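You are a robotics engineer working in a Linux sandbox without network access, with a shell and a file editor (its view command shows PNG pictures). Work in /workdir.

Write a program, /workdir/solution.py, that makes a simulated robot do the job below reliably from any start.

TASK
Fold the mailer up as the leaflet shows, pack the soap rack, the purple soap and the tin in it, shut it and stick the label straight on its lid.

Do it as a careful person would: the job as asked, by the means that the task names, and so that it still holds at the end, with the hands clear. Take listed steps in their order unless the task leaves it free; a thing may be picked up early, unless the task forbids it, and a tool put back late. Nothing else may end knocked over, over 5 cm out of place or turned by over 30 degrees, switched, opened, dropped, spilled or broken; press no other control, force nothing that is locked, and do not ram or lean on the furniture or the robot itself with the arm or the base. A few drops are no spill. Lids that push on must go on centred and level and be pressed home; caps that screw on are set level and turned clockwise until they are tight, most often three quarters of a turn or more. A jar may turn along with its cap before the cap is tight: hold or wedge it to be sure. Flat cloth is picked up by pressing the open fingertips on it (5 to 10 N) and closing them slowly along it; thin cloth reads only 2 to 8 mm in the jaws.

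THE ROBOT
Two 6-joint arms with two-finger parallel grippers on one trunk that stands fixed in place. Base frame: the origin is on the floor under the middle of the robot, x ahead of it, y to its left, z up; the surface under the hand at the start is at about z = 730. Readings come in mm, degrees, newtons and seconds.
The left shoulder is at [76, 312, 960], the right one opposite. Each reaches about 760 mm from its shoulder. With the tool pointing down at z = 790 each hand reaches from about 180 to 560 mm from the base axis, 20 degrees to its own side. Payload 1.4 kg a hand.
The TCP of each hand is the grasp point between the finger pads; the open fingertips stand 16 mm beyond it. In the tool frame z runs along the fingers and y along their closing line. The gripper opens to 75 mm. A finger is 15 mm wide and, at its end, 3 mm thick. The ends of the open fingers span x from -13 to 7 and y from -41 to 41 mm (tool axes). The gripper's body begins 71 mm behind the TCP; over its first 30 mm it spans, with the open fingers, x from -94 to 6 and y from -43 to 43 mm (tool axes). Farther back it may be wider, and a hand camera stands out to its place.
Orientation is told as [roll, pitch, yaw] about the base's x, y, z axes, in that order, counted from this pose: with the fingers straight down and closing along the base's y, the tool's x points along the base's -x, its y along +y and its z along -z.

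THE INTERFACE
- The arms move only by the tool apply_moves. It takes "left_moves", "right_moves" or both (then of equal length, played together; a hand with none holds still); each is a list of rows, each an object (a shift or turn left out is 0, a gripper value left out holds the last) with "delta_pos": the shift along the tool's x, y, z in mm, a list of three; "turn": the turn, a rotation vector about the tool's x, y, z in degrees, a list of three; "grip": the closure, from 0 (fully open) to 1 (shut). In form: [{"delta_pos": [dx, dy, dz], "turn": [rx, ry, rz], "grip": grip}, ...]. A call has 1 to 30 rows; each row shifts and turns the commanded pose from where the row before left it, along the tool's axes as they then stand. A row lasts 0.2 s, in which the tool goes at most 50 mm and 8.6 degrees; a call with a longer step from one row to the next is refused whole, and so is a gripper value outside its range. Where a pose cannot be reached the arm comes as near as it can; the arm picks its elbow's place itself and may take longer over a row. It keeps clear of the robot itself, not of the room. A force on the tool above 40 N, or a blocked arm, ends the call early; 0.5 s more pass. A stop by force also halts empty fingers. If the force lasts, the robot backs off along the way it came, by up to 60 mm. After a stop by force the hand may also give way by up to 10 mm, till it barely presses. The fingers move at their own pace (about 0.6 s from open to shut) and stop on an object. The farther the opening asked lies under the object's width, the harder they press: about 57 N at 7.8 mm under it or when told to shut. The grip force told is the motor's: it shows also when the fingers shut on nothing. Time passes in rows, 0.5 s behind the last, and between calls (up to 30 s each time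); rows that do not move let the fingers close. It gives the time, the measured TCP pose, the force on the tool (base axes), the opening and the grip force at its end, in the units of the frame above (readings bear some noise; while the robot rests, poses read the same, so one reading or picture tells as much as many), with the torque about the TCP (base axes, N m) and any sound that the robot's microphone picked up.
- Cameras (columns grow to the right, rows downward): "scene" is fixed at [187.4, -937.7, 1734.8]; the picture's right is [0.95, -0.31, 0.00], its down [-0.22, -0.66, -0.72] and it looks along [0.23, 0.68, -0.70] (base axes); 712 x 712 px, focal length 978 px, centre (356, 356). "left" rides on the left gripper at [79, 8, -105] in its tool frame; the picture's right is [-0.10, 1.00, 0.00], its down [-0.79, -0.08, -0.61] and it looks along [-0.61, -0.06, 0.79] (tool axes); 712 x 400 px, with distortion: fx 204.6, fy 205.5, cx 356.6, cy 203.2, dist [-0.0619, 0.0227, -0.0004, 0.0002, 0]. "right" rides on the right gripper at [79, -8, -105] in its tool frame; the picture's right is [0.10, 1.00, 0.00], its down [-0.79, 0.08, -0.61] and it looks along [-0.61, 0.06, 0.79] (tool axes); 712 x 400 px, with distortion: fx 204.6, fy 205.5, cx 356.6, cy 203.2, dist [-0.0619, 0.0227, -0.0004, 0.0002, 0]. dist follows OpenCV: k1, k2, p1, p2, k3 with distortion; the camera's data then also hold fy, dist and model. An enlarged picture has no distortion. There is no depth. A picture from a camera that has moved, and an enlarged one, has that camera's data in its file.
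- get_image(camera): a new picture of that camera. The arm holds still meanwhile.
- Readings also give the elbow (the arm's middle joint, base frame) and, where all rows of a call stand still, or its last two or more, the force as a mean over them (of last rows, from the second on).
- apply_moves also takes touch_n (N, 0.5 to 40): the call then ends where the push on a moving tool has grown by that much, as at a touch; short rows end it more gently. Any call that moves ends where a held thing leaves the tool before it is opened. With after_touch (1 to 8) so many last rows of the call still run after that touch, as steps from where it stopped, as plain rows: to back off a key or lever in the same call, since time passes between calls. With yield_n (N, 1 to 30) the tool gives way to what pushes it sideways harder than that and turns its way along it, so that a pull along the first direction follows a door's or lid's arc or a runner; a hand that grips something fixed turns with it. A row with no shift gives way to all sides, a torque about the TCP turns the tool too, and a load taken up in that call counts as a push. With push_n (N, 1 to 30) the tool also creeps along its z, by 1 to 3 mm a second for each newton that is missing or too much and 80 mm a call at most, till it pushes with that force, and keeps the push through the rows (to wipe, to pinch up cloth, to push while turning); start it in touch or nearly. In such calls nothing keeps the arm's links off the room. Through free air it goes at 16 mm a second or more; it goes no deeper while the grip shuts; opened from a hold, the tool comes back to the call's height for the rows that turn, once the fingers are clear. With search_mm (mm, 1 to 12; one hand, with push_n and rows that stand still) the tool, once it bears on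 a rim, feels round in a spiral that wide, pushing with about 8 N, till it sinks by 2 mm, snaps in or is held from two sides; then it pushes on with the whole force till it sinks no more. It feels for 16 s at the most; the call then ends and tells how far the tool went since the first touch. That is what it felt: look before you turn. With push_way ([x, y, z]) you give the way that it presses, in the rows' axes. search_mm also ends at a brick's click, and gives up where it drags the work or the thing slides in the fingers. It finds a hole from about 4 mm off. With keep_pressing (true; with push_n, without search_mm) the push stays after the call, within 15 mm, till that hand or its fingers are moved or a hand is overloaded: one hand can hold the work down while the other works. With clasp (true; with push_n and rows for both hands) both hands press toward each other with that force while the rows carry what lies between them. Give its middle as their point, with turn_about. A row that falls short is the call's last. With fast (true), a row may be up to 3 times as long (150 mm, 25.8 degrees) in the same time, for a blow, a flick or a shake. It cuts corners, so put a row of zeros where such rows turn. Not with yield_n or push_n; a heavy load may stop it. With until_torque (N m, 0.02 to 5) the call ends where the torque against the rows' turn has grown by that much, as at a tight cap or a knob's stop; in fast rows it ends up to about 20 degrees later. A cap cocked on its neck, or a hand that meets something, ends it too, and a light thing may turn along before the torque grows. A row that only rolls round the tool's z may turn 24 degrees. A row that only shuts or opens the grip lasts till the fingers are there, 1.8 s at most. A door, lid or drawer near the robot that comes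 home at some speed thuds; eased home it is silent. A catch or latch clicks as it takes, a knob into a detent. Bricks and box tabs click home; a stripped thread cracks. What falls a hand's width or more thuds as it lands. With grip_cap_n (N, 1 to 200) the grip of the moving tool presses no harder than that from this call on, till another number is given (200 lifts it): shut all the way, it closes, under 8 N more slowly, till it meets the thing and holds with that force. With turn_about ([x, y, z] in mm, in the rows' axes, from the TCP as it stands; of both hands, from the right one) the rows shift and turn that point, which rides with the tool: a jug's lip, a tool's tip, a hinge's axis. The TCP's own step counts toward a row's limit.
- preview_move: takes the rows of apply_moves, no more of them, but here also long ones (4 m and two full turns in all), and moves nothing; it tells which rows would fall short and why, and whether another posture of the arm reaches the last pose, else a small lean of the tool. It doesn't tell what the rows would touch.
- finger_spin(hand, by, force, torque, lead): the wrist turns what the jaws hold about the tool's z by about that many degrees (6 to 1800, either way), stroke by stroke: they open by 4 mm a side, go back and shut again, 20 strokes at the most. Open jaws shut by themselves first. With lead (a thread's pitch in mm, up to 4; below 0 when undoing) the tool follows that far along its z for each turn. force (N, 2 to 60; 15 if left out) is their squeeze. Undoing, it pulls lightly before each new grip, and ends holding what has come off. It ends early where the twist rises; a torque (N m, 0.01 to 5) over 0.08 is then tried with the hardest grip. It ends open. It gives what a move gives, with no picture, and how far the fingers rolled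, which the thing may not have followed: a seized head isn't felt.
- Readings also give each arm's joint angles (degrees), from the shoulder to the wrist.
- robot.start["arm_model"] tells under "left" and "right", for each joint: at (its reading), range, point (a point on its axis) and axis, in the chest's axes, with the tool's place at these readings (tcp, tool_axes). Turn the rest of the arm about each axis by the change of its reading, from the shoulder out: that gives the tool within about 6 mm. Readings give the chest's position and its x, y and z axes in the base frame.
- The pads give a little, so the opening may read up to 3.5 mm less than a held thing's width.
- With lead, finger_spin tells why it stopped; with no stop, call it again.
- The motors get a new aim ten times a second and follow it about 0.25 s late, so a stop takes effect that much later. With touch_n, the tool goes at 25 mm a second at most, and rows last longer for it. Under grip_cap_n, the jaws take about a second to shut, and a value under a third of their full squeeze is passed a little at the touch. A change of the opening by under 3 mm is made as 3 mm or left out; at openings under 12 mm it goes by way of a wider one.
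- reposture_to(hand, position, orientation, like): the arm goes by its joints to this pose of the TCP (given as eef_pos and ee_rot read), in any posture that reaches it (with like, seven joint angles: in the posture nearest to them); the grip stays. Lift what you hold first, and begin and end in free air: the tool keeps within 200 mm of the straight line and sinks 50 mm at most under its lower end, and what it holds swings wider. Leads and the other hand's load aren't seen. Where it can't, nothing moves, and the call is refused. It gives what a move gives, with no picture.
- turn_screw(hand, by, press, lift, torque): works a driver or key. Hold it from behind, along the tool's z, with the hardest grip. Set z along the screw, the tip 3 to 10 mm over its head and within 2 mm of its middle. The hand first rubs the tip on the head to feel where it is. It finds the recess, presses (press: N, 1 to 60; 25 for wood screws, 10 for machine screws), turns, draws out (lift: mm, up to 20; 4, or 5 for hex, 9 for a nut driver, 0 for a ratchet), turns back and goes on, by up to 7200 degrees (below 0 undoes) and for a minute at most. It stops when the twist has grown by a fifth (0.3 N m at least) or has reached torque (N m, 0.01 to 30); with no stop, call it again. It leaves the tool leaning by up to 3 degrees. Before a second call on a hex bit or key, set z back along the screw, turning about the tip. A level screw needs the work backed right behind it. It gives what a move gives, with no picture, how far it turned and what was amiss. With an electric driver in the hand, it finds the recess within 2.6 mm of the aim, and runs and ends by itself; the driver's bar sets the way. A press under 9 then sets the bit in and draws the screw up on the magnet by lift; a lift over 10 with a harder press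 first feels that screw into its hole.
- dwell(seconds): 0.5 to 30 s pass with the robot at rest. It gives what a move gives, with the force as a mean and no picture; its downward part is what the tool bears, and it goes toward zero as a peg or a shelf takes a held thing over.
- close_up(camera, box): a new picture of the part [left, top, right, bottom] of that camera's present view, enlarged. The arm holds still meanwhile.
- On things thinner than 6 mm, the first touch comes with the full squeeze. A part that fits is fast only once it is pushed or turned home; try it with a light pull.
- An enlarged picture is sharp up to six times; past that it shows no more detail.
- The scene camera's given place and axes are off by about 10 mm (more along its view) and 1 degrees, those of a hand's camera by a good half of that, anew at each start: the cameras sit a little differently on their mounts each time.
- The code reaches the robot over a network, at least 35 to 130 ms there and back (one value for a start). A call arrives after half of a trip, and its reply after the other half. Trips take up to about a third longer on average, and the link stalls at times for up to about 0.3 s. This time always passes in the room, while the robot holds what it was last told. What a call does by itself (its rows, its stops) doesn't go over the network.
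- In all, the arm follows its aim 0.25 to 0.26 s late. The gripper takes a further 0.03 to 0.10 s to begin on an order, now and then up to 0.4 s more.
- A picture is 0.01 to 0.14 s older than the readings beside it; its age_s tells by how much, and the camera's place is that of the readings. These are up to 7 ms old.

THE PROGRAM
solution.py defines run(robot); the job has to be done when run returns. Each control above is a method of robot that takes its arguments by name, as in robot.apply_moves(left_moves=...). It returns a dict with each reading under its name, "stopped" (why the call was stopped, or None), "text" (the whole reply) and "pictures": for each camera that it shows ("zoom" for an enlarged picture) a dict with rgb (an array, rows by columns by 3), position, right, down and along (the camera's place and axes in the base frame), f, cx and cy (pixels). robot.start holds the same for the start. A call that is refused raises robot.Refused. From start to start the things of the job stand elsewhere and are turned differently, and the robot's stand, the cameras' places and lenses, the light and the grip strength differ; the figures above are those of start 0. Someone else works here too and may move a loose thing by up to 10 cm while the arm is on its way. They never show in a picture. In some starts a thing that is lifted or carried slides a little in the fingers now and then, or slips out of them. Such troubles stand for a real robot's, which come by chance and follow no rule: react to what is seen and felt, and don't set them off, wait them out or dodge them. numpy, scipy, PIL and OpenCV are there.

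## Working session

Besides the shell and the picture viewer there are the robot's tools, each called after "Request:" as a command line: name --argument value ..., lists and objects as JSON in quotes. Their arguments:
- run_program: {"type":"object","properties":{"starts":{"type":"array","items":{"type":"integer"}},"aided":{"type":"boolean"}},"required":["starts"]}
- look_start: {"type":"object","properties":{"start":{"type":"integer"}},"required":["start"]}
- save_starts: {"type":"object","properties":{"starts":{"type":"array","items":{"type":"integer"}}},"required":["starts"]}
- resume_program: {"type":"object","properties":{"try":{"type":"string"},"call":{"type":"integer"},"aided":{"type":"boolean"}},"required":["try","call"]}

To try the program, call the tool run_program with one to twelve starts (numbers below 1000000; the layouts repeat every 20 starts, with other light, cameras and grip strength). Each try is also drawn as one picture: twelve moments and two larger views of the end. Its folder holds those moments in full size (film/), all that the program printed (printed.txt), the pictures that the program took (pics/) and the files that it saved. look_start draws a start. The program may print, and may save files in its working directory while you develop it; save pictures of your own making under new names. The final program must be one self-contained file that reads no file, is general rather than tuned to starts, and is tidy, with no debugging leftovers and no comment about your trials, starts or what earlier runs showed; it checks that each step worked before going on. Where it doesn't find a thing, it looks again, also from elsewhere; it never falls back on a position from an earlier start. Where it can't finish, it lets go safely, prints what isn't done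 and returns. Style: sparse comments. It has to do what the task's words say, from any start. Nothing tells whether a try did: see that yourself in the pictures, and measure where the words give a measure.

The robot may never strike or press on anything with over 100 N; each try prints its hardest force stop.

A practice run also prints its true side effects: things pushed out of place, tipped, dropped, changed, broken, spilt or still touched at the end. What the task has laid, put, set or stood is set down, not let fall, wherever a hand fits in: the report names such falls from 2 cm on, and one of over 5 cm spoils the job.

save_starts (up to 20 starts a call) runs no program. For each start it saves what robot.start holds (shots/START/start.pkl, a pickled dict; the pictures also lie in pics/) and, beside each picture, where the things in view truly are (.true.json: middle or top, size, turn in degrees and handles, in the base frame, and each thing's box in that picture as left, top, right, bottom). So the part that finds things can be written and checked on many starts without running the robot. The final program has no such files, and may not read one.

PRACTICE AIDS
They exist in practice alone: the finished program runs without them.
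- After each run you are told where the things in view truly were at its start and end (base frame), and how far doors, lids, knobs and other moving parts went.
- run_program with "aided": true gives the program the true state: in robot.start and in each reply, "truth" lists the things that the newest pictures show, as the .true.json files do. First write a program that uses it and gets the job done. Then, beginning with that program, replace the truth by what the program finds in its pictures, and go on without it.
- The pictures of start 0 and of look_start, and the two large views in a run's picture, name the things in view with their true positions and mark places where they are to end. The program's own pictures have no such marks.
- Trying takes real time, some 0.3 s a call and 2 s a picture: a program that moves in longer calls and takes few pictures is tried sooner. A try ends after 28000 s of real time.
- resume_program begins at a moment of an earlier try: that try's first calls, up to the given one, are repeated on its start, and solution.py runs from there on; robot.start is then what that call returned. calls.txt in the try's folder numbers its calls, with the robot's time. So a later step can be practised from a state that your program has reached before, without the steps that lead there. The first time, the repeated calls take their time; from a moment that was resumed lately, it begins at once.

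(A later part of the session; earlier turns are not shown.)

```bash
cd /workdir && cat dev/seq.py
```

```text
TABLE=730.
HAND={1:'left',-1:'right'}
def touch(P,n,R):
    """Fingertip point at which the closed fingers just touch P from the side that n points to."""
    return P-n*(FINGER[FINGER[:,2]>-8]@R.T@n).min()
def back(w,d,grip=None): return (w[0]-w[1][:,2]*d,w[1],w[2] if grip is None else grip)
def moved(w,d): return (w[0]+d,*w[1:])
def pushing(w,F): return (*w[:3],F)
def gripping(w,grip): return (w[0],w[1],grip,*w[3:])
def blend(keys,t):
    keys=np.array(keys,float); return np.array([np.interp(t,np.arange(len(keys)),k) for k in keys.T])
AIR=[(8,0,0,4,432,-62,880,34,26,13),(35,30,15,6,402,-85,840,24,20,3),(90,35,5,4,365,-94,830,17,-7,0),(151,34,0,3,335,-94,830,10,-33,0),
     (90,60,0,6,365,-85,840,17,0,0),(72,105,-15,5,355,-94,850,11,17,-2),(62,157,-43,7,355,-95,850,7,37,-2),(88,86,-38,-9,369,-95,840,21,-2,0)]
def conf(t):
    k=blend(AIR,t); return frames(dict(zip(('FW','BW','L','LLW'),k)),rv([0,0,k[7]])@rv([0,k[8],0])@rv([k[9],0,0]),k[4:7])
class Job:
    def __init__(J,robot):
        J.r=robot; J.g,J.L,J.Rr,_=setup(robot); J.arm=J.g.arm; J.go=J.g.go; J.say=J.g.say; J.edge=273; J.holder='right'
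        J.grasp={'left':('LLW',160,107,-96,-1),'right':('FW',-100,-45,32,1)}; J.see()
    def see(J,*a):
        J.ang,R,p=true(J.g); J.R,J.O=pose(J.g); J.F=frames(J.ang,R,p)
    def measure(J,h):
        n,*_,flip=J.grasp[h]; J.see(); p,z=local(J.F,n,J.arm[h]); J.grasp[h]=(n,p[0],p[1],np.degrees(np.arctan2(z[1],z[0])),flip); print(h,p,z,J.arm[h].width)
    def snap(J,tag,*cams):
        d={'read':{k:v for k,v in J.g.last.items() if k!='pictures'},'pics':{c:J.r.get_image(camera=c)['pictures'][c] for c in cams},'true':true(J.g)}
        pickle.dump(d,open('%s.pkl'%tag,'wb'))
    def hold(J,h,F): return (*pinch(F,*J.grasp[h]),1)
    def B(J,x,y,z): return J.O+J.R@[x,y,z]
    def drag(J):
        def both(R,O,X,Y,z,F=(0,0,0)): return {HAND[s]:[tip(O+R@[X,s*Y,z],R@tool(0,30,0),F)] for s in HAND}
        J.go(**both(J.R,J.O,68,135,70)); J.go(servo=SIDE,settle=2,**both(J.R,J.O,68,135,16))
        J.go(step=5,servo=SIDE,**both(J.R,J.O,68,135,3,(0,0,-3)))
        yaw=logr(J.R)[2]; end=np.array([J.edge+40,-80,TABLE]); way={h:[] for h in SIDE}
        for u in np.linspace(0,1,7):
            for h,w in both(rv([0,0,yaw*(1-u)]),J.O+(end-J.O)*u,55,127,3,(-2,0,-3)).items(): way[h]+=w
        J.go(step=10,turn=3,servo=SIDE,**way); J.say('drag')
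        J.go(step=15,**both(np.eye(3),end,66,135,45)); J.see()
    def seesaw(J):
        T=tool(90,10,180); W=J.B(-98,-25,2.8); piv=np.array([J.edge,0,TABLE]); M=rv([0,-18,0])
        F=frames({},M@J.R,piv+M@(J.O-piv)); G=at(F,'LLW',160,104)+up(2); TL=pinch(frames({'LLW':26},M@J.R),'LLW',0,0,-98,-1)[1]
        out=-TL[:,2]*[1,1,0]*85
        J.go(right=[tip(W+up(50),T),tip(W+up(10),T)],left=[(G+out+up(50),TL,0),(G+out,TL,0)])
        J.go(step=4,servo=['right'],settle=2,right=[tip(piv+rv([0,-a,0])@(W-piv),T) for a in (0,9,18)]); J.say('tipped'); J.snap('tipped','left','scene')
        J.go(step=10,servo=['left'],settle=2,left=[(G,TL,0)]); J.go(hold=4,servo=['left'],left=[(G,TL,1)])
        J.go(right=[tip(W+up(60),T),tip(W+[40,-130,150],T)]); J.measure('left'); J.snap('wing','left')
    def hand_over(J):
        F=conf(0); w=J.hold('right',F); L=J.L; sag=F['FW'][0][:,2]*-21
        J.go(joints=True,right=[moved(back(w,70,0),[0,-60,0])])
        J.go(step=12,turn=4,left=[(L.goal[0]+[30,0,40],rv([0,12,0])@L.goal[1],1),J.hold('left',F)])
        J.go(right=[moved(back(w,70,0),sag)]); J.see(); J.snap('air','right','left','scene')
        print('sag',((at(J.F,'FW',-100,-45)-w[0])@F['FW'][0]).round())
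        J.go(step=10,right=[moved(gripping(w,0),sag)]); J.go(hold=4,right=[moved(w,sag)]); J.go(step=8,right=[w]); J.measure('right'); J.snap('front','right')
    def walls(J):
        for a,b in ((0,1),(1,3),(3,6),(6,7)):
            Fs=[conf(t) for t in np.linspace(a,b,(b-a)*6+1)[1:]]
            J.go(step=15,turn=7,hold=0,chunk=3,settle=3,servo=SIDE,**{h:[J.hold(h,F) for F in Fs] for h in SIDE}); J.say(b)
            if b in (3,6): J.g.last=J.r.dwell(seconds=5); J.see(); print('   ',{k:J.ang[k] for k in ('FW','BW','L','LLW')}); J.snap('bend%d'%b,'right','left')
        J.measure('right'); w=J.hold('left',conf(7)); J.go(hold=3,servo=['left'],left=[gripping(w,0)]); J.go(left=[back(w,70,0),moved(back(w,130,1),up(30))])
        J.set_down('right',(400,-70))
    def set_down(J,h,xy):
        w=J.hold(h,frames({'FW':88,'LOW':90,'ROW':90},np.eye(3),np.array([*xy,TABLE])))
        J.go(step=12,turn=4,servo=[h],settle=2,**{h:[moved(w,up(20))]}); J.go(step=5,servo=[h],**{h:[w,pushing(w,(0,0,-9))]}); J.see(); J.say('down')
    def track(J):
        h=J.holder; p,R=J.arm[h].pose; q,T=pinch(frames({'FW':89.5}),*J.grasp[h]); M=R@T.T
        J.R=rv([0,0,np.degrees(np.arctan2(M[1,0]-M[0,1],M[0,0]+M[1,1]))]); J.O=np.array([*(p-J.R@q)[:2],TABLE])
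    def W(J,w): return (J.O+J.R@w[0],J.R@w[1],w[2],*[J.R@F for F in w[3:]])
    def sweep(J,h,n,state,place,e1,e=-10,wait=2):
        """Push flap n round its crease, always along its normal and just hard enough to keep it moving."""
        A=J.arm[h]; f=1; log=''
        for _ in range(30):
            aim=min(e+18,e1); J.go(hold=0,step=20,turn=8,servo=[h],gain=0,**{h:[J.W(pushing(place(aim),state((e+aim)/2)[n][0][:,2]*f))]}); J.track()
            p,R=A.pose; Q=(p+(FINGER+[0,0,16])@R.T-J.O)@J.R; got=pressed(state(e),n,Q)
            if got is None: log+=' OFF'; break
            e+=got; J.ang,Rt,pt=true(J.g); Ft=frames(J.ang,Rt,pt); tp=((p+R[:,2]*16-Ft[n][1])@Ft[n][0]).round()
            log+=' %d/%d/%.1f(%d,%d,%d|%d)'%(e,J.ang[n],f,*tp,J.ang['L' if 'LW' in n else n[1]+'W'])
            if e>e1-5: break
            f=np.clip(f+np.clip(aim-e-4,-16,16)*.075,0,9)
        print(n,log); J.g.last=J.r.dwell(seconds=wait); J.say(n,[h]); print('   track',(J.O-pose(J.g)[1]).round(),logr(J.R@pose(J.g)[0].T).round(1))
    def ear(J,s,end):
        h=HAND[s]; wall='FB'[end>0]+'W'; n=h[0].upper()+wall[0]+'E'; loose=end>0 and s>0; J.track()
        state=lambda e:frames({wall:np.interp(e,(90,150),(82,72)) if loose else 89,n:e})
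        def P(e):
            F=state(e); N=F[n][0][:,2]; T=tool(72*s,32,s*(np.interp(e,(0,150),(-5,22 if end>0 else 10))*end-90))
            return tip(touch(at(F,n,end*(45.5+(18 if end>0 else 34)),s*108,-1.4),-N,T),T)
        W=lambda e:J.W(P(e))
        J.go(joints=end<0,**{h:[moved(W(-30),J.R@[0,s*60,70])]}); J.go(servo=[h],settle=2,**{h:[W(-30)]})
        J.sweep(h,n,state,P,152)
        J.go(step=10,**{h:[W(125),W(100),W(75),moved(W(75),J.R@[0,s*50,55])]}); J.say('rest',[]); J.see()
    def lock_back(J):
        ex=J.R[:,0]; w=(*J.Rr.goal,1); T=J.R@tool(60,55,-100); b0=J.ang['BW']-6
        P=lambda b,y,d:tip(np.maximum(at(frames({'BW':b,'L':-27},J.R,J.O),'L',138,y,-d),[0,-999,TABLE+40]),T)
        J.go(joints=True,left=[moved(P(b0,165,30),up(40))]); J.go(left=[P(b0,165,30)]); J.go(step=12,left=[P(b0,62,22)]); J.say('under')
        J.go(step=8,servo=['left'],left=[P(b,62,10) for b in np.linspace(b0,90,4)]); J.say('pushed')
        for f in (2,4,6):
            J.go(hold=3,left=[pushing(P(90,62,10),-ex*f)],right=[pushing(w,ex*f+up(-9))]); J.see(); J.say('lock%d'%f)
            if J.ang['BW']>87: break
        J.go(step=12,left=[P(90,62,10),P(90,62,30),P(90,120,35)],right=[pushing(w,up(-9))]); J.say('rest',[]); J.see()
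    def seat(J,s):
        h=HAND[s]; T=J.R@tool(s*70,36,-90*s); top=tip(J.B(0,s*60,68.5),T)
        J.go(**{h:[moved(top,up(35))]}); J.go(servo=[h],settle=2,**{h:[moved(top,up(10))]}); J.go(step=5,hold=2,servo=[h],gain=0,**{h:[top,pushing(top,(0,0,-10))]}); J.say('press',[h])
        J.go(step=10,**{h:[top,moved(top,up(30))]}); J.say('seated',[]); J.see()
    def flap(J):
        J.grasp['right']=('TF',246,-40,135,1); L0=J.ang['L']
        P=lambda **k:J.hold('right',frames({**J.ang,**k},J.R,J.O)); a=P()
        J.go(joints=True,right=[back(a,70,0)]); J.go(step=15,servo=['right'],right=[gripping(a,0)]); J.go(hold=4,servo=['right'],right=[a]); J.measure('right')
        J.go(step=15,turn=7,hold=0,chunk=4,settle=2,servo=['right'],right=[P(L=np.interp(u,(0,.2,1),(L0,L0,-70)),TF=146*u) for u in np.linspace(0,1,13)[1:]]); J.say('flap',['right'])
        J.g.last=J.r.dwell(seconds=3); b=P(L=-45,TF=85); J.go(step=15,turn=7,right=[P(L=-62,TF=118),b]); J.measure('right')
        J.go(hold=3,right=[gripping(b,.5)]); J.go(right=[back(b,70,.5)]); J.say('rest',[]); J.see()
    def wing(J,s,e1=160,e0=-25):
        h=HAND[s]; n=h[0].upper()+'LW'; lid=J.ang['L']; J.track()
        state=lambda e:frames({'BW':90,'L':np.interp(e,(-10,20,70,100,150),(lid,.6*lid,.6*lid,.6*lid-5,.6*lid-18)),n:e})
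        def P(e):
            k=lambda *v:np.interp(e,(0,30,60,85,120,150),v); T=tool(s*k(30,30,30,30,35,40),k(58,52,44,42,44,48),-s*k(100,72,45,35,40,45))
            return tip(against(state(e),n,162,s*k(108,108,108,112,114,114),T),T)
        W=lambda e:J.W(P(e))
        (s<0 or e0>0) and J.go(joints=True,**{h:[moved(W(e0),J.R@[0,s*70,30])]}); J.go(servo=[h],settle=2,**{h:[W(e0)]})
        J.sweep(h,n,state,P,e1,e0+15,5)
        J.go(step=10,**{h:[W(125),W(100),W(75),moved(W(75),J.R@[0,s*60,40])]}); J.say('rest',[]); J.see()
    def take_front(J):
        J.grasp['left']=('FW',-102,42,-45,1); w=J.hold('left',J.F); A=J.Rr
        J.go(joints=True,left=[moved(gripping(w,.7),J.R@[0,40,70])]); J.go(step=12,servo=['left'],settle=2,left=[moved(gripping(w,.7),J.R@[0,10,35]),gripping(w,.7)]); J.go(hold=4,servo=['left'],left=[w]); J.measure('left'); J.holder='left'
        w=(*A.goal,.65); J.go(hold=3,right=[w]); J.go(right=[back(w,60),moved(back(w,60,1),[0,-60,50])]); J.see()
    def need(J,**k):
        if J.g.bad: raise SystemExit('BAD reach')
        J.see(); bad={n:J.ang[n] for n,v in k.items() if J.ang.get(n,v)<v}
        if bad: raise SystemExit('BAD %s'%bad)
    def side(J,s):
        h,o=HAND[s],HAND[-s]; A=J.arm[o]; W=lambda *a,**k:wall_pose(J.R,J.O,s,*a,**k)
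        flat=(*A.goal,1); piv=J.B(0,-s*(228 if s>0 else 85),0); M=rv(J.R@[s*(12 if s>0 else 16),0,0])
        J.go(**{h:[W(200,150,0,40,0),W(260,130,0,55,0)]}); J.go(step=10,**{o:[(piv+M@(flat[0]-piv),M@flat[1],1)],h:[W(260,60,0,55,0)]})
        J.go(step=10,**{h:[W(200,48,0,58,0)]}); J.go(step=8,**{o:[flat,pushing(flat,(0,0,-10))],h:[W(190,58,0,58,0)]}); J.see(); J.say('under',[])
        opts=dict(step=8,turn=4,hold=0,chunk=3,settle=1,servo=[h])
        J.go(**opts,**{h:[W(*k) for k in ((165,80,0,58,0),(125,105,0,58,5),(85,112,10,55,10),(60,105,40,48,15),(45,78,49,35,22),(46,60,44,25,25))]}); J.say('over',[h])
        J.go(step=6,turn=4,servo=[h],**{h:[W(*k) for k in ((44,48,44,12,24),(42,34,45,6,22),(42,23,45,2,22))]}); J.say('deep',[h])
        J.go(step=5,hold=2,servo=[h],opts=dict(grip_cap_n=200),**{h:[W(*k) for k in ((53,22,33,0,22),(63,22,23,0,22),(72,22,13,0,22))]}); J.say('in',[h]); print(J.arm[h].width)
        shut=gripping(W(75,22,9.5,0,22),1); J.go(hold=5,servo=[h],opts=dict(grip_cap_n=6),**{h:[shut]})
        J.go(hold=2,servo=[h],**{h:[pushing(shut,(0,0,-16))]}); J.say('push',[h]); print(J.arm[h].width)
        J.go(**{h:[shut]}); J.go(hold=2,opts=dict(grip_cap_n=200),**{h:[W(70,22,20,0,22)]}); J.go(**{h:[W(70,95,20,0,22)]}); J.see()
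    def grab_side(J,s):
        h,o=HAND[s],HAND[-s]; W=lambda *a,**k:wall_pose(J.R,J.O,s,*a,**k); A=J.arm[o]
        J.go(**{h:[W(66,100,28,0,26)]}); J.go(step=12,servo=[h],settle=2,**{h:[W(66,38,28,0,26)]}); J.go(hold=4,servo=[h],**{h:[gripping(W(75,38,9.5,0,26),1)]}); print('grab',J.arm[h].width)
        w=(*A.goal,.65); J.go(hold=3,**{o:[w]}); J.go(**{o:[back(w,60),moved(back(w,60,1),[0,-s*60,50])]}); J.see()
    def carry(J,h,xy,yaw):
        A=J.arm[h]; p,R=A.pose; M=rv([0,0,yaw])@J.R.T; w=(np.array([*xy,TABLE])+M@(p-J.O),M@R,1)
        J.go(step=12,turn=4,servo=[h],settle=2,**{h:[(p+up(20),R,1),moved(w,up(20))]}); J.go(step=5,servo=[h],**{h:[w,pushing(w,(0,0,-9))]}); J.see(); J.say('carried',[h])
    def release(J,h):
        w=(*J.arm[h].goal,1); J.go(**{h:[w]}); w=gripping(w,.7); J.go(hold=3,**{h:[w]}); J.go(step=15,**{h:[moved(w,up(45)),moved(w,[-20,SIDE[h]*60,90])]}); J.see()
    def pack(J,item,level):
        c=np.array(item['centre']); yaw=(item['yaw']+180)%180-180 if item['name']!='tin' else -80; wide=item['size'][1]; M=rv([0,0,yaw]); T=tool(0,27,0)
        a=tip([c[0],c[1],745]+M@[5,0,0],M@T,gr=1-(wide+20)/75)
        J.go(joints=True,left=[moved(a,up(90))]); J.go(servo=['left'],settle=2,left=[moved(a,up(22))]); J.go(step=8,servo=['left'],left=[a]); a=gripping(a,1)
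        J.go(hold=6,servo=['left'],gain=0,opts=dict(grip_cap_n=15),left=[a]); print(item['name'],J.L.width)
        P=lambda x,y,z:J.W(tip([x+5,y,z+3],T))
        J.go(step=15,left=[moved(a,up(60))]); J.go(joints=True,left=[P(-30,150,110)]); J.go(left=[P(-30,0,100),P(0,0,90)]); J.see(); J.go(servo=['left'],settle=2,left=[P(0,0,78)])
        J.go(step=8,chunk=4,servo=['left'],settle=2,left=[P(0,0,55),P(3,0,level+6)]); J.go(step=3,hold=2,servo=['left'],gain=0,left=[P(3,0,level-1)]); J.say('in',['left'])
        g=1-(wide+7)/75; J.go(hold=3,servo=['left'],gain=0,opts=dict(grip_cap_n=200),left=[gripping(P(3,0,level),g)]); J.go(step=12,left=[gripping(w,g) for w in (P(2,0,level+20),P(-15,0,90),P(-35,0,110))]); J.see()
        print([((np.array(x['centre'])-J.O)@J.R).round().tolist()+[x['yaw'],x['tilt']] for x in J.g.last['truth'] if x['name']==item['name']])
    def tell(J,tag,h='left'):
        a,R,p=true(J.g); A=J.arm[h]; print(tag,'L%.0f TF%.0f W%.0f,%.0f'%(a['L'],a['TF'],a['LLW'],a['RLW']),'err',((A.pose[0]-A.goal[0])@J.R).round(),'w',A.width,'box',((p-J.O)@J.R).round(),logr(J.R.T@R).round(),'F',A.force.round())
        if np.linalg.norm(p-J.O)>30: raise SystemExit('box moved')
    def close(J):
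        L0,F0=J.ang['L'],J.ang['TF']; P=lambda *a,**k:J.W(lid_pose(*a,**k))
        J.go(left=[J.W(tip([-45,130,200],tool(50,27,-50),gr=.05)),moved(P(L0,F0-20,48,20,1),J.R@[0,110,0])])
        J.go(servo=['left'],settle=2,left=[P(L0,F0-15,48,20,1)]); J.tell('over')
        for k in ((L0,92,48,20,1,1.5),(-24,104,48,8,1,2.5),(-17,120,46,0,1,4),(-17,120,46,0,0,4),(0,116,46,0,0,4),(15,116,45,0,0,4),(30,118,44,5,0,4),(42,124,42,12,0,4),(50,127,41,18,0,4),(58,127,40,22,0,4)):
            J.go(step=8,hold=1,servo=['left'],gain=.4,left=[P(*k)]); J.tell(k)
        for k in ((8,87,18,41,6),(6,82,13,41,6),(3,81,8,52,6),(0,80,6,66,6),(-2,75,6,66,8),(-4,70,6,66,10),(-4,70,6,66,16)):
            J.go(step=5,hold=1,servo=['left'],gain=.4,left=[J.W(keeper(*k))]); J.tell(k)
        J.g.last=J.r.dwell(seconds=3); J.go(step=8,left=[J.W(keeper(-4,71,6,66)),J.W(keeper(-4,125,6,66))]); J.tell('shut'); J.see()
        T=tool(90,10,-90); w=J.W(tip([-30,0,70],T)); J.go(servo=['left'],settle=2,left=[moved(w,up(50))])
        for z,f in ((12,3),(4,6),(0,10),(0,18)): J.go(step=6,hold=1,servo=['left'],gain=0,left=[pushing(moved(w,up(z)),up(-f))]); J.tell((z,f))
        J.g.last=J.r.dwell(seconds=3); J.go(step=8,left=[w,moved(w,up(60))]); J.tell('pressed')
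def lid_pose(lid,flap,r,tilt,wide=0,f=0):
    """Front fingertip on the tuck flap r from its crease, the rear one behind the lid."""
    F=frames({'BW':90,'L':lid,'TF':flap}); C=at(F,'TF',202.5+r,0,-1.4); ridge=at(F,'L',203.5,0,-1.4)-C; M=rv([0,-tilt,0]); u,n=M[:,0],F['L'][0][:,2]
    w=72 if wide else max(ridge@u,ridge@n/(u@n)); return tip(C+u*w/2,M@tool(90,32,-90),up(-f),gr=1-w/75)
def keeper(x,z,tilt,w,f=0):
    """Rear fingertip at (x, z) on the lid."""
    M=rv([0,-tilt,0]); return tip(np.array([x,0,z])-M[:,0]*w/2,M@tool(90,32,-90),up(-f),gr=1-w/75)
```

```bash
cd /workdir && cat mk.sh && echo ---- && cat dev/com.py && echo ---- && cat dev/box.py && echo ---- && cat dev/eng.py
```

```text
#!/bin/bash
cd /workdir/dev; cat base.py kin.py vis0.py eng.py box.py com.py seq.py $1.py > ../solution.py
----
def setup(robot):
    g=Rig(robot); L,Rr=g.arm['left'],g.arm['right']
    L.off=np.array([-0.28,-0.5,0.08,-0.31,-0.18,0.04]); Rr.off=np.array([0.55,-1.09,0.51,-1.26,1.86,0.91])
    for a in (L,Rr):
        a.grip=round(1-a.width/75,2)
        if robot.start['clock']>1:
            c=a.read
            try: g.last=robot.reposture_to(hand=a.h,position=a.read[0].tolist(),orientation=rpy(a.read[1]).tolist())
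            except robot.Refused: print('no resync',a.h); c=fk(a.h,a.q-np.array([0,.013,.1,0,.7,0])*grav(a.h,a.q))
            a.update(g.last); a.sync(); a.cmd=c
        else: a.sync()
    def B(x,y,z):
        m=g.last['truth'][0]; return np.array([*m['centre'][:2],730])+rv([0,0,m['yaw']+90])@[x,y,z]
    return g,L,Rr,B
def tip(P,R,F=(0,0,0),gr=1): return (np.asarray(P,float)-R[:,2]*16,R,gr,F)
def drag(g,B,x):
    T=tool(0,8,0); a,b=B(62,185,0),B(62,-185,0)
    g.go(left=[tip(a+[0,0,80],T),tip(a+[0,0,15],T)],right=[tip(b+[0,0,80],T),tip(b+[0,0,15],T)])
    g.go(step=4,left=[tip(a,T)],right=[tip(b,T)])
    a[0]=b[0]=x+45
    g.go(step=10,left=[tip(a,T)],right=[tip(b,T)]); g.say('drag')
    g.go(left=[tip(a+[5,0,50],T)],right=[tip(b+[5,0,50],T)])
def ang(g,n): return ([x['now'] for x in g.last['truth'] if x['name']=='mailer '+n]+[np.nan])[0]
def pose(g):
    m=g.last['truth'][0]; return rv([0,0,m['yaw']+90]),np.array([*m['centre'][:2],730.])
def up(z): return np.array([0,0,z],float)
NAMES={'front wall':'FW','back wall':'BW','lid':'L','tuck flap':'TF'}
NAMES.update({a+' '+b:A+B_ for a,A in (('left','L'),('right','R')) for b,B_ in (('front ear','FE'),('back ear','BE'),('outer wall','OW'),('wall top','WT'),('inner wall','IW'),('lid wing','LW'))})
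ANG={"L":-27}
def true(g):
    T={x['name']:x for x in g.last['truth']}; X=np.zeros(3); Y=np.zeros(3)
    for n,x in T.items():
        if 'now' in x: ANG[NAMES.get(n[7:],n)]=x['now']
    for n,v,k in (('front wall',Y,1),('back wall',Y,-1),('left outer wall',X,1),('right outer wall',X,-1)):
        if 'mailer '+n in T: v+=k*np.array(T['mailer '+n]['axis'])
    m=T['mailer']; R=rv([0,0,m['yaw']+90])
    if m['tilt']>1 and X.any() and Y.any():
        X/=np.linalg.norm(X); Y/=np.linalg.norm(Y); u,_,v=np.linalg.svd(np.c_[X,Y,np.cross(X,Y)]); R=u@v
    if 'mailer lid' not in T:
        for n,k in (('left lid wing',1),('right lid wing',-1)):
            if 'mailer '+n in T: a=k*np.array(T['mailer '+n]['axis'])@R; ANG['L']=round((np.degrees(np.arctan2(a[2],a[0]))+90)%360-90-ANG.get('BW',90),1)
    return dict(ANG),R,np.array(m['centre'])-R[:,2]*1.2
def local(F,n,a):
    p,R=a.pose; return ((p-F[n][1])@F[n][0]).round(1),(F[n][0].T@R[:,2]).round(2)

def wall_pose(Ry,O,s,Y,z,w,lam,mu,X=0,F=(0,0,0)):
    """inner fingertip at (Y,z), jaws w apart"""
    R=Ry@rv([0,-mu,0])@tool(0,lam,-90*s); P=O+Ry@[X,s*Y,z]+R[:,1]*s*w/2
    return tip(P,R,F,gr=1-w/75)
----
def _panels():
    sym=lambda h:[*h,*[(x,-y) for x,y in h[::-1]]]
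    P={'base':(None,None,None,sym([(-45.5,83.2),(45.5,83.2)])),
       'FW':('base',(-45.5,0),(0,1),sym([(-114.3,80),(-45.5,80)])),
       'BW':('base',(45.5,0),(0,-1),sym([(45.5,80),(114.5,80)])),
       'L':('BW',(114.5,0),(0,-1),sym([(114.5,72),(202.5,72)])),
       'TF':('L',(202.5,0),(0,-1),sym([(202.5,67.3),(244,67.3),(252,65.6),(259,61),(264,54),(265.7,45.3)]))}
    ear=[(49.3,80),(49.3,116.5),(53.5,120.8),(97,120.8),(112,95),(112.6,80)]
    for n,s in (('L',1),('R',-1)):
        for k,par,y,poly in (('FE','FW',80,[(-x,y) for x,y in ear]),('BE','BW',80,ear),
            ('OW','base',83.2,[(-47,83.2),(-47,152.3),(47,152.3),(47,83.2)]),
            ('WT',n+'OW',152.3,[(-42.8,152.3),(-42.8,159),(42.8,159),(42.8,152.3)]),
            ('IW',n+'WT',159,[(-42.8,159),(-40,225),(-10,225),(-8,228.5),(8,228.5),(10,225),(40,225),(42.8,159)]),
            ('LW','L',72,[(117.7,72),(119,84),(122.3,93),(127,102),(138.6,116.5),(154.5,131.3),(175,131.3),(195.5,72)])):
            P[n+k]=(par,(0,s*y),(s,0),[(a,s*b) for a,b in poly])
    return P
PANELS=_panels()
def frames(ang,R=np.eye(3),p=np.zeros(3)):
    F={}
    for n,(par,o,ax,_) in PANELS.items():
        if par is None: F[n]=(R,p+R[:,2]*1.4); continue
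        Rp,pp=F[par]; M=rv(np.array([*ax,0.])*ang.get(n,0)); o=np.array([*o,0.])
        F[n]=(Rp@M,pp+Rp@(o-M@o))
    return F
def at(F,n,x,y,z=0): return F[n][1]+F[n][0]@np.array([x,y,z],float)
FSEC=np.array([(15.5,-4,2.2),(5,-14.5,4.5),(-12,-31,8),(-22,-41,12),(-31,-50,15.5),(-44,-70,21.5),(-51,-95,25),(-66,-95,27)])[::-1]
FINGER=np.array([(x,s*np.interp(z,FSEC[:,0],FSEC[:,2]),z-16) for z in np.arange(15.5,-66,-1.5) for s in (-1,1)
    for x in np.linspace(np.interp(z,FSEC[:,0],FSEC[:,1]),7.5,6)])
def against(F,n,x,y,R,side=-1,also=()):
    """Fingertip point at which the closed fingers just touch face `side` of panel n, tip over (x, y)."""
    Rn=F[n][0]; Q=FINGER@R.T@Rn+[x,y,0]; ins=np.zeros(len(Q),bool)
    for k in (n,*also):
        poly=np.array(PANELS[k][3],'f4'); ins|=[cv2.pointPolygonTest(poly,(float(a),float(b)),False)>=0 for a,b in Q[:,:2]]
    return at(F,n,x,y,side*(1.4+max(0,(-side*Q[ins,2]).max(initial=0))))
def pinch(F,n,x,y,head,flip=1):
    """TCP pose that holds panel n by its faces at (x, y), the fingers pointing along `head` in the flat blank."""
    z=np.array([np.cos(np.radians(head)),np.sin(np.radians(head)),0]); v=np.array([0,0,flip*1.])
    return at(F,n,x,y),F[n][0]@np.c_[np.cross(v,z),v,z]
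def inside(P,poly):
    a=np.array(poly,float); b=np.roll(a,-1,0); x,y=P[:,:1],P[:,1:2]; dy=np.where(a[:,1]==b[:,1],1e-9,b[:,1]-a[:,1])
    return (((a[:,1]>y)!=(b[:,1]>y))&(x<a[:,0]+(y-a[:,1])*(b[:,0]-a[:,0])/dy)).sum(1)%2==1
def pressed(F,n,Q):
    """By how many degrees the points Q turn side flap n on from where it stands in F; None if they miss it."""
    _,(_,y0),(s,_),poly=PANELS[n]; Q=(Q-F[n][1])@F[n][0]; u=s*(Q[:,1]-y0); r=np.hypot(u,Q[:,2]); a=np.degrees(np.arctan2(Q[:,2],u)+1.4/r)
    hit=inside(np.c_[Q[:,0],y0+s*r],poly)&(np.abs(a)<70)&(r>8)
    return a[hit].max() if hit.any() else None
----
STIFF=np.array([80,80,80,10,10,10.])
class Arm:
    def __init__(s,h,st):
        s.h=h; s.off=np.zeros(6); s.sag=np.array([0,.06,.12,.6,.4,0]); s.dir=np.zeros(6); s.grip=0.
        s.update(st); s.sync()
    def update(s,st):
        s.read=(np.array(st[s.h+'_eef_pos'],float),Rof(st[s.h+'_ee_rot'])); s.q=ik(s.h,*s.read)[0]
        s.width=st[s.h+'_width']; s.force=np.array(st[s.h+'_ft_force'])
    @property
    def pose(s): return fk(s.h,s.q+s.off+s.sag*grav(s.h,s.q))
    def motor(s,p,R):
        q,m=ik(s.h,p,R); return q-s.off-s.sag*grav(s.h,q),m
    def rows(s,path):
        prev=s.aim; out=[]; warned=False
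        for p,R,grip,F in path:
            q,m=s.motor(p,R); g=grav(s.h,q); J=jac(s.h,q)
            q=q+np.degrees((J[:3].T@F+J[3:].T@np.cross(R[:,2]*.016,F))/STIFF)+s.bias
            s.dir=np.clip(s.dir+(q-prev)/.06,-1,1); prev=q
            qc=q+s.dir*np.array([.25,.155*abs(g[1]),.95,.95,.75,.77])-np.array([0,.013,.1,0,.7,0])*g
            qc=np.clip(qc,LIM[:,0]+.3,LIM[:,1]-.3); qc[2]=max(qc[2],KINK+5)
            if m<0 and not warned: warned=True; print('UNREACH',s.h,p.round(),q.round(),round(m,1))
            if m<-12: raise SystemExit('out of reach %s %s'%(p.round(),q.round()))
            pc,Rc=fk(s.h,qc); p0,R0_=s.cmd; d=R0_.T@(pc-p0); v=logr(R0_.T@Rc)
            k=min(1,49/max(np.linalg.norm(d),1e-9),8.5/max(np.linalg.norm(v),1e-9)); d*=k; v*=k
            out.append({'delta_pos':d.tolist(),'turn':v.tolist(),'grip':float(grip)}); s.cmd=(p0+R0_@d,R0_@rv(v))
            s.goal=(p,R); s.grip=grip; s.push=F
        s.aim=prev
        return out
    def path(s,way,step=25,turn=6,joints=False):
        p,R=s.goal; g=s.grip; F=s.push; out=[]
        for w in way:
            p1,R1=np.array(w[0],float),w[1]; g=w[2] if len(w)>2 else g; F1=np.array(w[3],float) if len(w)>3 else np.zeros(3)
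            v=logr(R.T@R1); n=max(1,int(np.ceil(max(np.linalg.norm(p1-p)/step,np.linalg.norm(v)/turn,np.linalg.norm(F1-F)/4)-1e-6)))
            if joints:
                q0,q1=ik(s.h,p,R)[0],ik(s.h,p1,R1)[0]; T=[fk(s.h,q0+(q1-q0)*i/20) for i in range(21)]
                n=1+int(20*max(max(np.linalg.norm(b[0]-a[0])/step,np.linalg.norm(logr(a[1].T@b[1]))/turn) for a,b in zip(T,T[1:])))
                out+=[(*fk(s.h,q0+(q1-q0)*i/n),g,F1) for i in range(1,n+1)]
            else: out+=[(p+(p1-p)*i/n,R@rv(v*i/n),g,F+(F1-F)*i/n) for i in range(1,n+1)]
            p,R,F=p1,R1,F1
        return out
    def sync(s):
        s.cmd=s.read; s.goal=s.pose; s.aim=s.q.copy(); s.bias=np.zeros(6); s.push=np.zeros(3); s.dir=np.zeros(6)
    def error(s):
        (p,R),(pg,Rg)=s.pose,s.goal
        return max(np.linalg.norm(p-pg),np.linalg.norm(logr(R@Rg.T)))
    def correct(s,gain=.8):
        cap=np.array([4,4,3,12,12,8.]); s.bias=np.clip(s.bias+gain*(s.motor(*s.goal)[0]-s.q),-cap,cap)
class Rig:
    def __init__(s,robot):
        s.r=robot; s.last=robot.start; s.arm={h:Arm(h,robot.start) for h in SIDE}; s.log=[]; s.bad=False
    def play(s,P,opts):
        s.last=s.r.apply_moves(**{h+'_moves':s.arm[h].rows(p) for h,p in P.items()},**opts)
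        for a in s.arm.values(): a.update(s.last)
        why=s.last['stopped'] or ('out of reach' in s.last['text'] and s.last['text'].split('\n')[-1]) or None
        for l in s.last['text'].split('\n'):
            if 'click' in l or 'sound' in l or 'thud' in l or 'heard' in l: print('SOUND %.0f'%s.last['clock'],l[:100])
        if why:
            print('STOP',why[:60])
            for a in s.arm.values(): a.cmd=a.read
            if 'reach' in why: raise SystemExit(why)
        return why
    def go(s,step=25,turn=6,hold=1,opts={},servo=(),chunk=30,settle=0,tol=1.5,joints=False,gain=.8,**ways):
        for h in ways:
            if h not in servo: s.arm[h].bias=np.zeros(6)
        P={h:s.arm[h].path(w,step,turn,joints) for h,w in ways.items()}; n=max(map(len,P.values()))+hold
        P={h:p+[p[-1]]*(n-len(p)) for h,p in P.items()}; i=0; stops=0
        while i<n+settle:
            part={h:p[i:i+chunk] or p[-1:] for h,p in P.items()}; why=s.play(part,opts)
            if why:
                stops+=1
                if 'held' not in why or stops>3:
                    for a in s.arm.values(): a.sync()
                    return False
                for h,a in s.arm.items(): P.setdefault(h,[(*a.goal,a.grip,a.push)]*n)
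                if i<n: i+=int(np.argmin(sum(np.array([np.linalg.norm(w[0]-s.arm[h].pose[0]) for w in p]) for h,p in part.items())))
                continue
            i=min(i+chunk,n) if i<n else i+1
            if i>=n and all(s.arm[h].error()<tol for h in servo): break
            for h in servo: s.arm[h].correct(gain)
        return True
    def say(s,tag='',hs=SIDE):
        t=''
        for h in hs:
            a=s.arm[h]; t+=' %s err%s F%s'%(h[0],(a.pose[0]-a.goal[0]).round(0).astype(int).tolist(),a.force.round().astype(int).tolist())
        T=s.last.get('truth',[]); ab=lambda n:''.join(w[0] for w in n.split()[1:]).upper()
        m=[x for x in T if x['name']=='mailer']
        print('%.0f'%s.last['clock'],tag,t.replace(', ',','),*([m[0]['centre'],m[0]['yaw']+90,m[0]['tilt']] if m else []),' '.join('%s%.0f'%(ab(x['name']),x['now']) for x in T if 'now' in x and abs(x['now'])>.6),s.last.get('sound',''))
def tool(yaw=0,lean=0,toward=0):
    a=np.radians(toward); return rv(np.array([np.sin(a),-np.cos(a),0])*lean)@rv([0,0,yaw])@R0
```

```bash
cd /workdir && cat dev/e44.py && echo ---- && cat dev/e45.py && echo ---- && cat dev/t.py && echo ----
```

```text
def LT(pitch,head=-8): return rv([0,pitch,0])@rv([0,0,head])@tool(90,90,0)
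def lab(J,tag):
    x=[x for x in J.g.last['truth'] if x['name']=='label']; A=J.Rr
    print(tag,*[[x[0][k] for k in ('centre','size','yaw','tilt','foot_top_z')]] if x else [],'tip',(A.pose[0]+A.pose[1][:,2]*16).round(),'w',A.width,'F',A.force.round())
def zoom(J,cam,P,d=90):
    c=Cam(J.r.get_image(camera=cam)['pictures'][cam]); u,v=c.proj(np.array(P,float)); J.r.close_up(camera=cam,box=[max(0,int(u-d)),max(0,int(v-d*.56)),int(u+d),int(v+d*.56)])
def run(robot):
    Job.see=lambda J:None; J=Job(robot); J.R,J.O=rv([0,0,-14]),np.array([381,44,730.]); C=np.array([453,-390,805.5]); T=LT(38); g=1-32/75
    P=lambda x,z,gr: tip(C+[x,0,z],T,gr=gr)
    J.go(joints=True,left=[J.W(tip([-10,130,130],tool(-80,30,-90),gr=0))]); J.go(left=[J.W(tip([-10,120,90],tool(-80,30,-90),gr=0))])
    J.go(joints=True,right=[P(-52,30,g)]); J.go(servo=['right'],settle=2,right=[P(-52,0,g)]); J.go(step=6,servo=['right'],settle=2,right=[P(-27,0,g)]); lab(J,'at')
    J.go(hold=4,servo=['right'],gain=0,right=[P(-27,0,1)]); lab(J,'shut'); zoom(J,'scene',C,50)
    for x,z in ((-26,8),(-23,18),(-18,30),(-12,45),(-12,70)): J.go(step=5,right=[P(x,z,1)]); lab(J,(x,z))
    zoom(J,'scene',C+up(40),50)
    w=J.W(tip([-27,-21,135],T)); J.go(joints=True,right=[w]); J.go(servo=['right'],settle=2,right=[w]); lab(J,'over'); zoom(J,'left',J.B(0,-21,100)); zoom(J,'scene',J.B(0,-21,100),60)
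----
def LT(pitch,head=-8): return rv([0,pitch,0])@rv([0,0,head])@tool(90,90,0)
def lab(J,tag):
    x=[x for x in J.g.last['truth'] if x['name']=='label']; A=J.Rr; m=[x for x in J.g.last['truth'] if x['name']=='mailer']
    print(tag,*[((np.array(x[0]['centre'])-J.O)@J.R).round(),[x[0][k] for k in ('yaw','tilt','foot_top_z')]] if x else [],'tip',((A.pose[0]+A.pose[1][:,2]*16-J.O)@J.R).round(),'w',A.width,'F',A.force.round(),*[k['centre'] for k in m])
def zoom(J,cam,P,d=90):
    c=Cam(J.r.get_image(camera=cam)['pictures'][cam]); u,v=c.proj(np.array(P,float)); J.r.close_up(camera=cam,box=[max(0,int(u-d)),max(0,int(v-d*.56)),int(u+d),int(v+d*.56)])
def run(robot):
    Job.see=lambda J:None; J=Job(robot); J.R,J.O=rv([0,0,-14]),np.array([381,44,730.]); T=LT(38); J.Rr.grip=1
    P=lambda x,z,gr=1: J.W(tip([x,-21,z],T,gr=gr))
    for x,z in ((-10,130),(-10,118),(-15,108),(-20,98),(-24,88)): J.go(step=5,servo=['right'],settle=1,right=[P(x,z)]); lab(J,(x,z))
    zoom(J,'left',J.B(0,-21,80)); TL=tool(-60,30,-110); Q=lambda x,y,z,f=0:J.W(tip([x,y,z],TL,up(-f)))
    J.go(left=[Q(20,60,130)]); J.go(servo=['left'],settle=2,left=[Q(20,-21,90)]); J.go(step=5,hold=2,servo=['left'],gain=0,left=[Q(20,-21,73),Q(20,-21,72,6)]); lab(J,'pressed')
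    J.go(step=5,hold=2,servo=['left'],gain=0,left=[Q(0,-21,72,6)]); lab(J,'wiped')
    J.go(hold=3,right=[P(-24,88,.85)]); lab(J,'open')
    for x,z in ((-30,86),(-38,84),(-50,84),(-65,95)): J.go(step=4,right=[P(x,z,.85)]); lab(J,(x,z))
    zoom(J,'right',J.B(-10,-21,72)); J.go(right=[moved(P(-70,140,0),[0,-100,0])])
    J.go(step=5,hold=2,servo=['left'],gain=0,left=[Q(-32,-21,72,6)]); lab(J,'wiped'); J.go(left=[Q(-32,-21,72),Q(-32,0,130),Q(0,160,160)]); lab(J,'end'); zoom(J,'scene',J.B(0,-21,72),70)
----
exec(open('/workdir/dev/ld.py').read())
exec(open('/workdir/dev/seq.py').read().split('AIR=')[0])
BOX={k:90 for k in 'FW BW LFE LBE LOW LWT LIW RFE RBE ROW RWT RIW'.split()}
def hgap(a,b):
    hs=sorted([a,b],key=lambda x:x[0]); return gap(ik(*hs[0][:3])[0],ik(*hs[1][:3])[0],hs[0][3],hs[1][3])[0]
def test(s,head,flip,L0,L1,cy,yaw=0,verbose=False,TF=0,e1=148):
    h=HAND[s]; n=h[0].upper()+'LW'; O=np.array([400,cy,730.]); R=rv([0,0,yaw]); worst=(99,'')
    o=(HAND[-s],*wall_pose(R,O,-s,75,38,9.5,0,26)[:2],9.5)
    for u in np.linspace(0,1,6):
        F=frames({**BOX,'L':L0+(L1-L0)*u,n:e1*u,'TF':TF},R,O); p,T=pinch(F,n,168,s*113,-s*head,flip)
        c=chk(h,p,T,2.8); cl=clear(h,p,T,2.8,F,30); gp=hgap((h,p,T,2.8),o)
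        v=min([(c[0],'reach'),(c[2],'table'),(gp-15,'gap'),(c[1],'body')]+[(x,k) for k,x in cl.items()])
        if verbose: print(round(e1*u),c,cl,round(gp))
        if v[0]<worst[0]: worst=(round(v[0]),'%s@%d'%(v[1],e1*u))
    return worst
if __name__=='__main__':
  for s,cy in ((-1,40),):
    res=[(test(s,head,flip,-27,L1,cy),head,flip,L1) for head in (105,120,135,150) for flip in (1,-1) for L1 in (0,-27,-55,-80)]
    res.sort(key=lambda x:-x[0][0]); [print('  ',x) for x in res[:8]]
    test(s,res[0][1],res[0][2],-27,res[0][3],cy,verbose=True)
----
```

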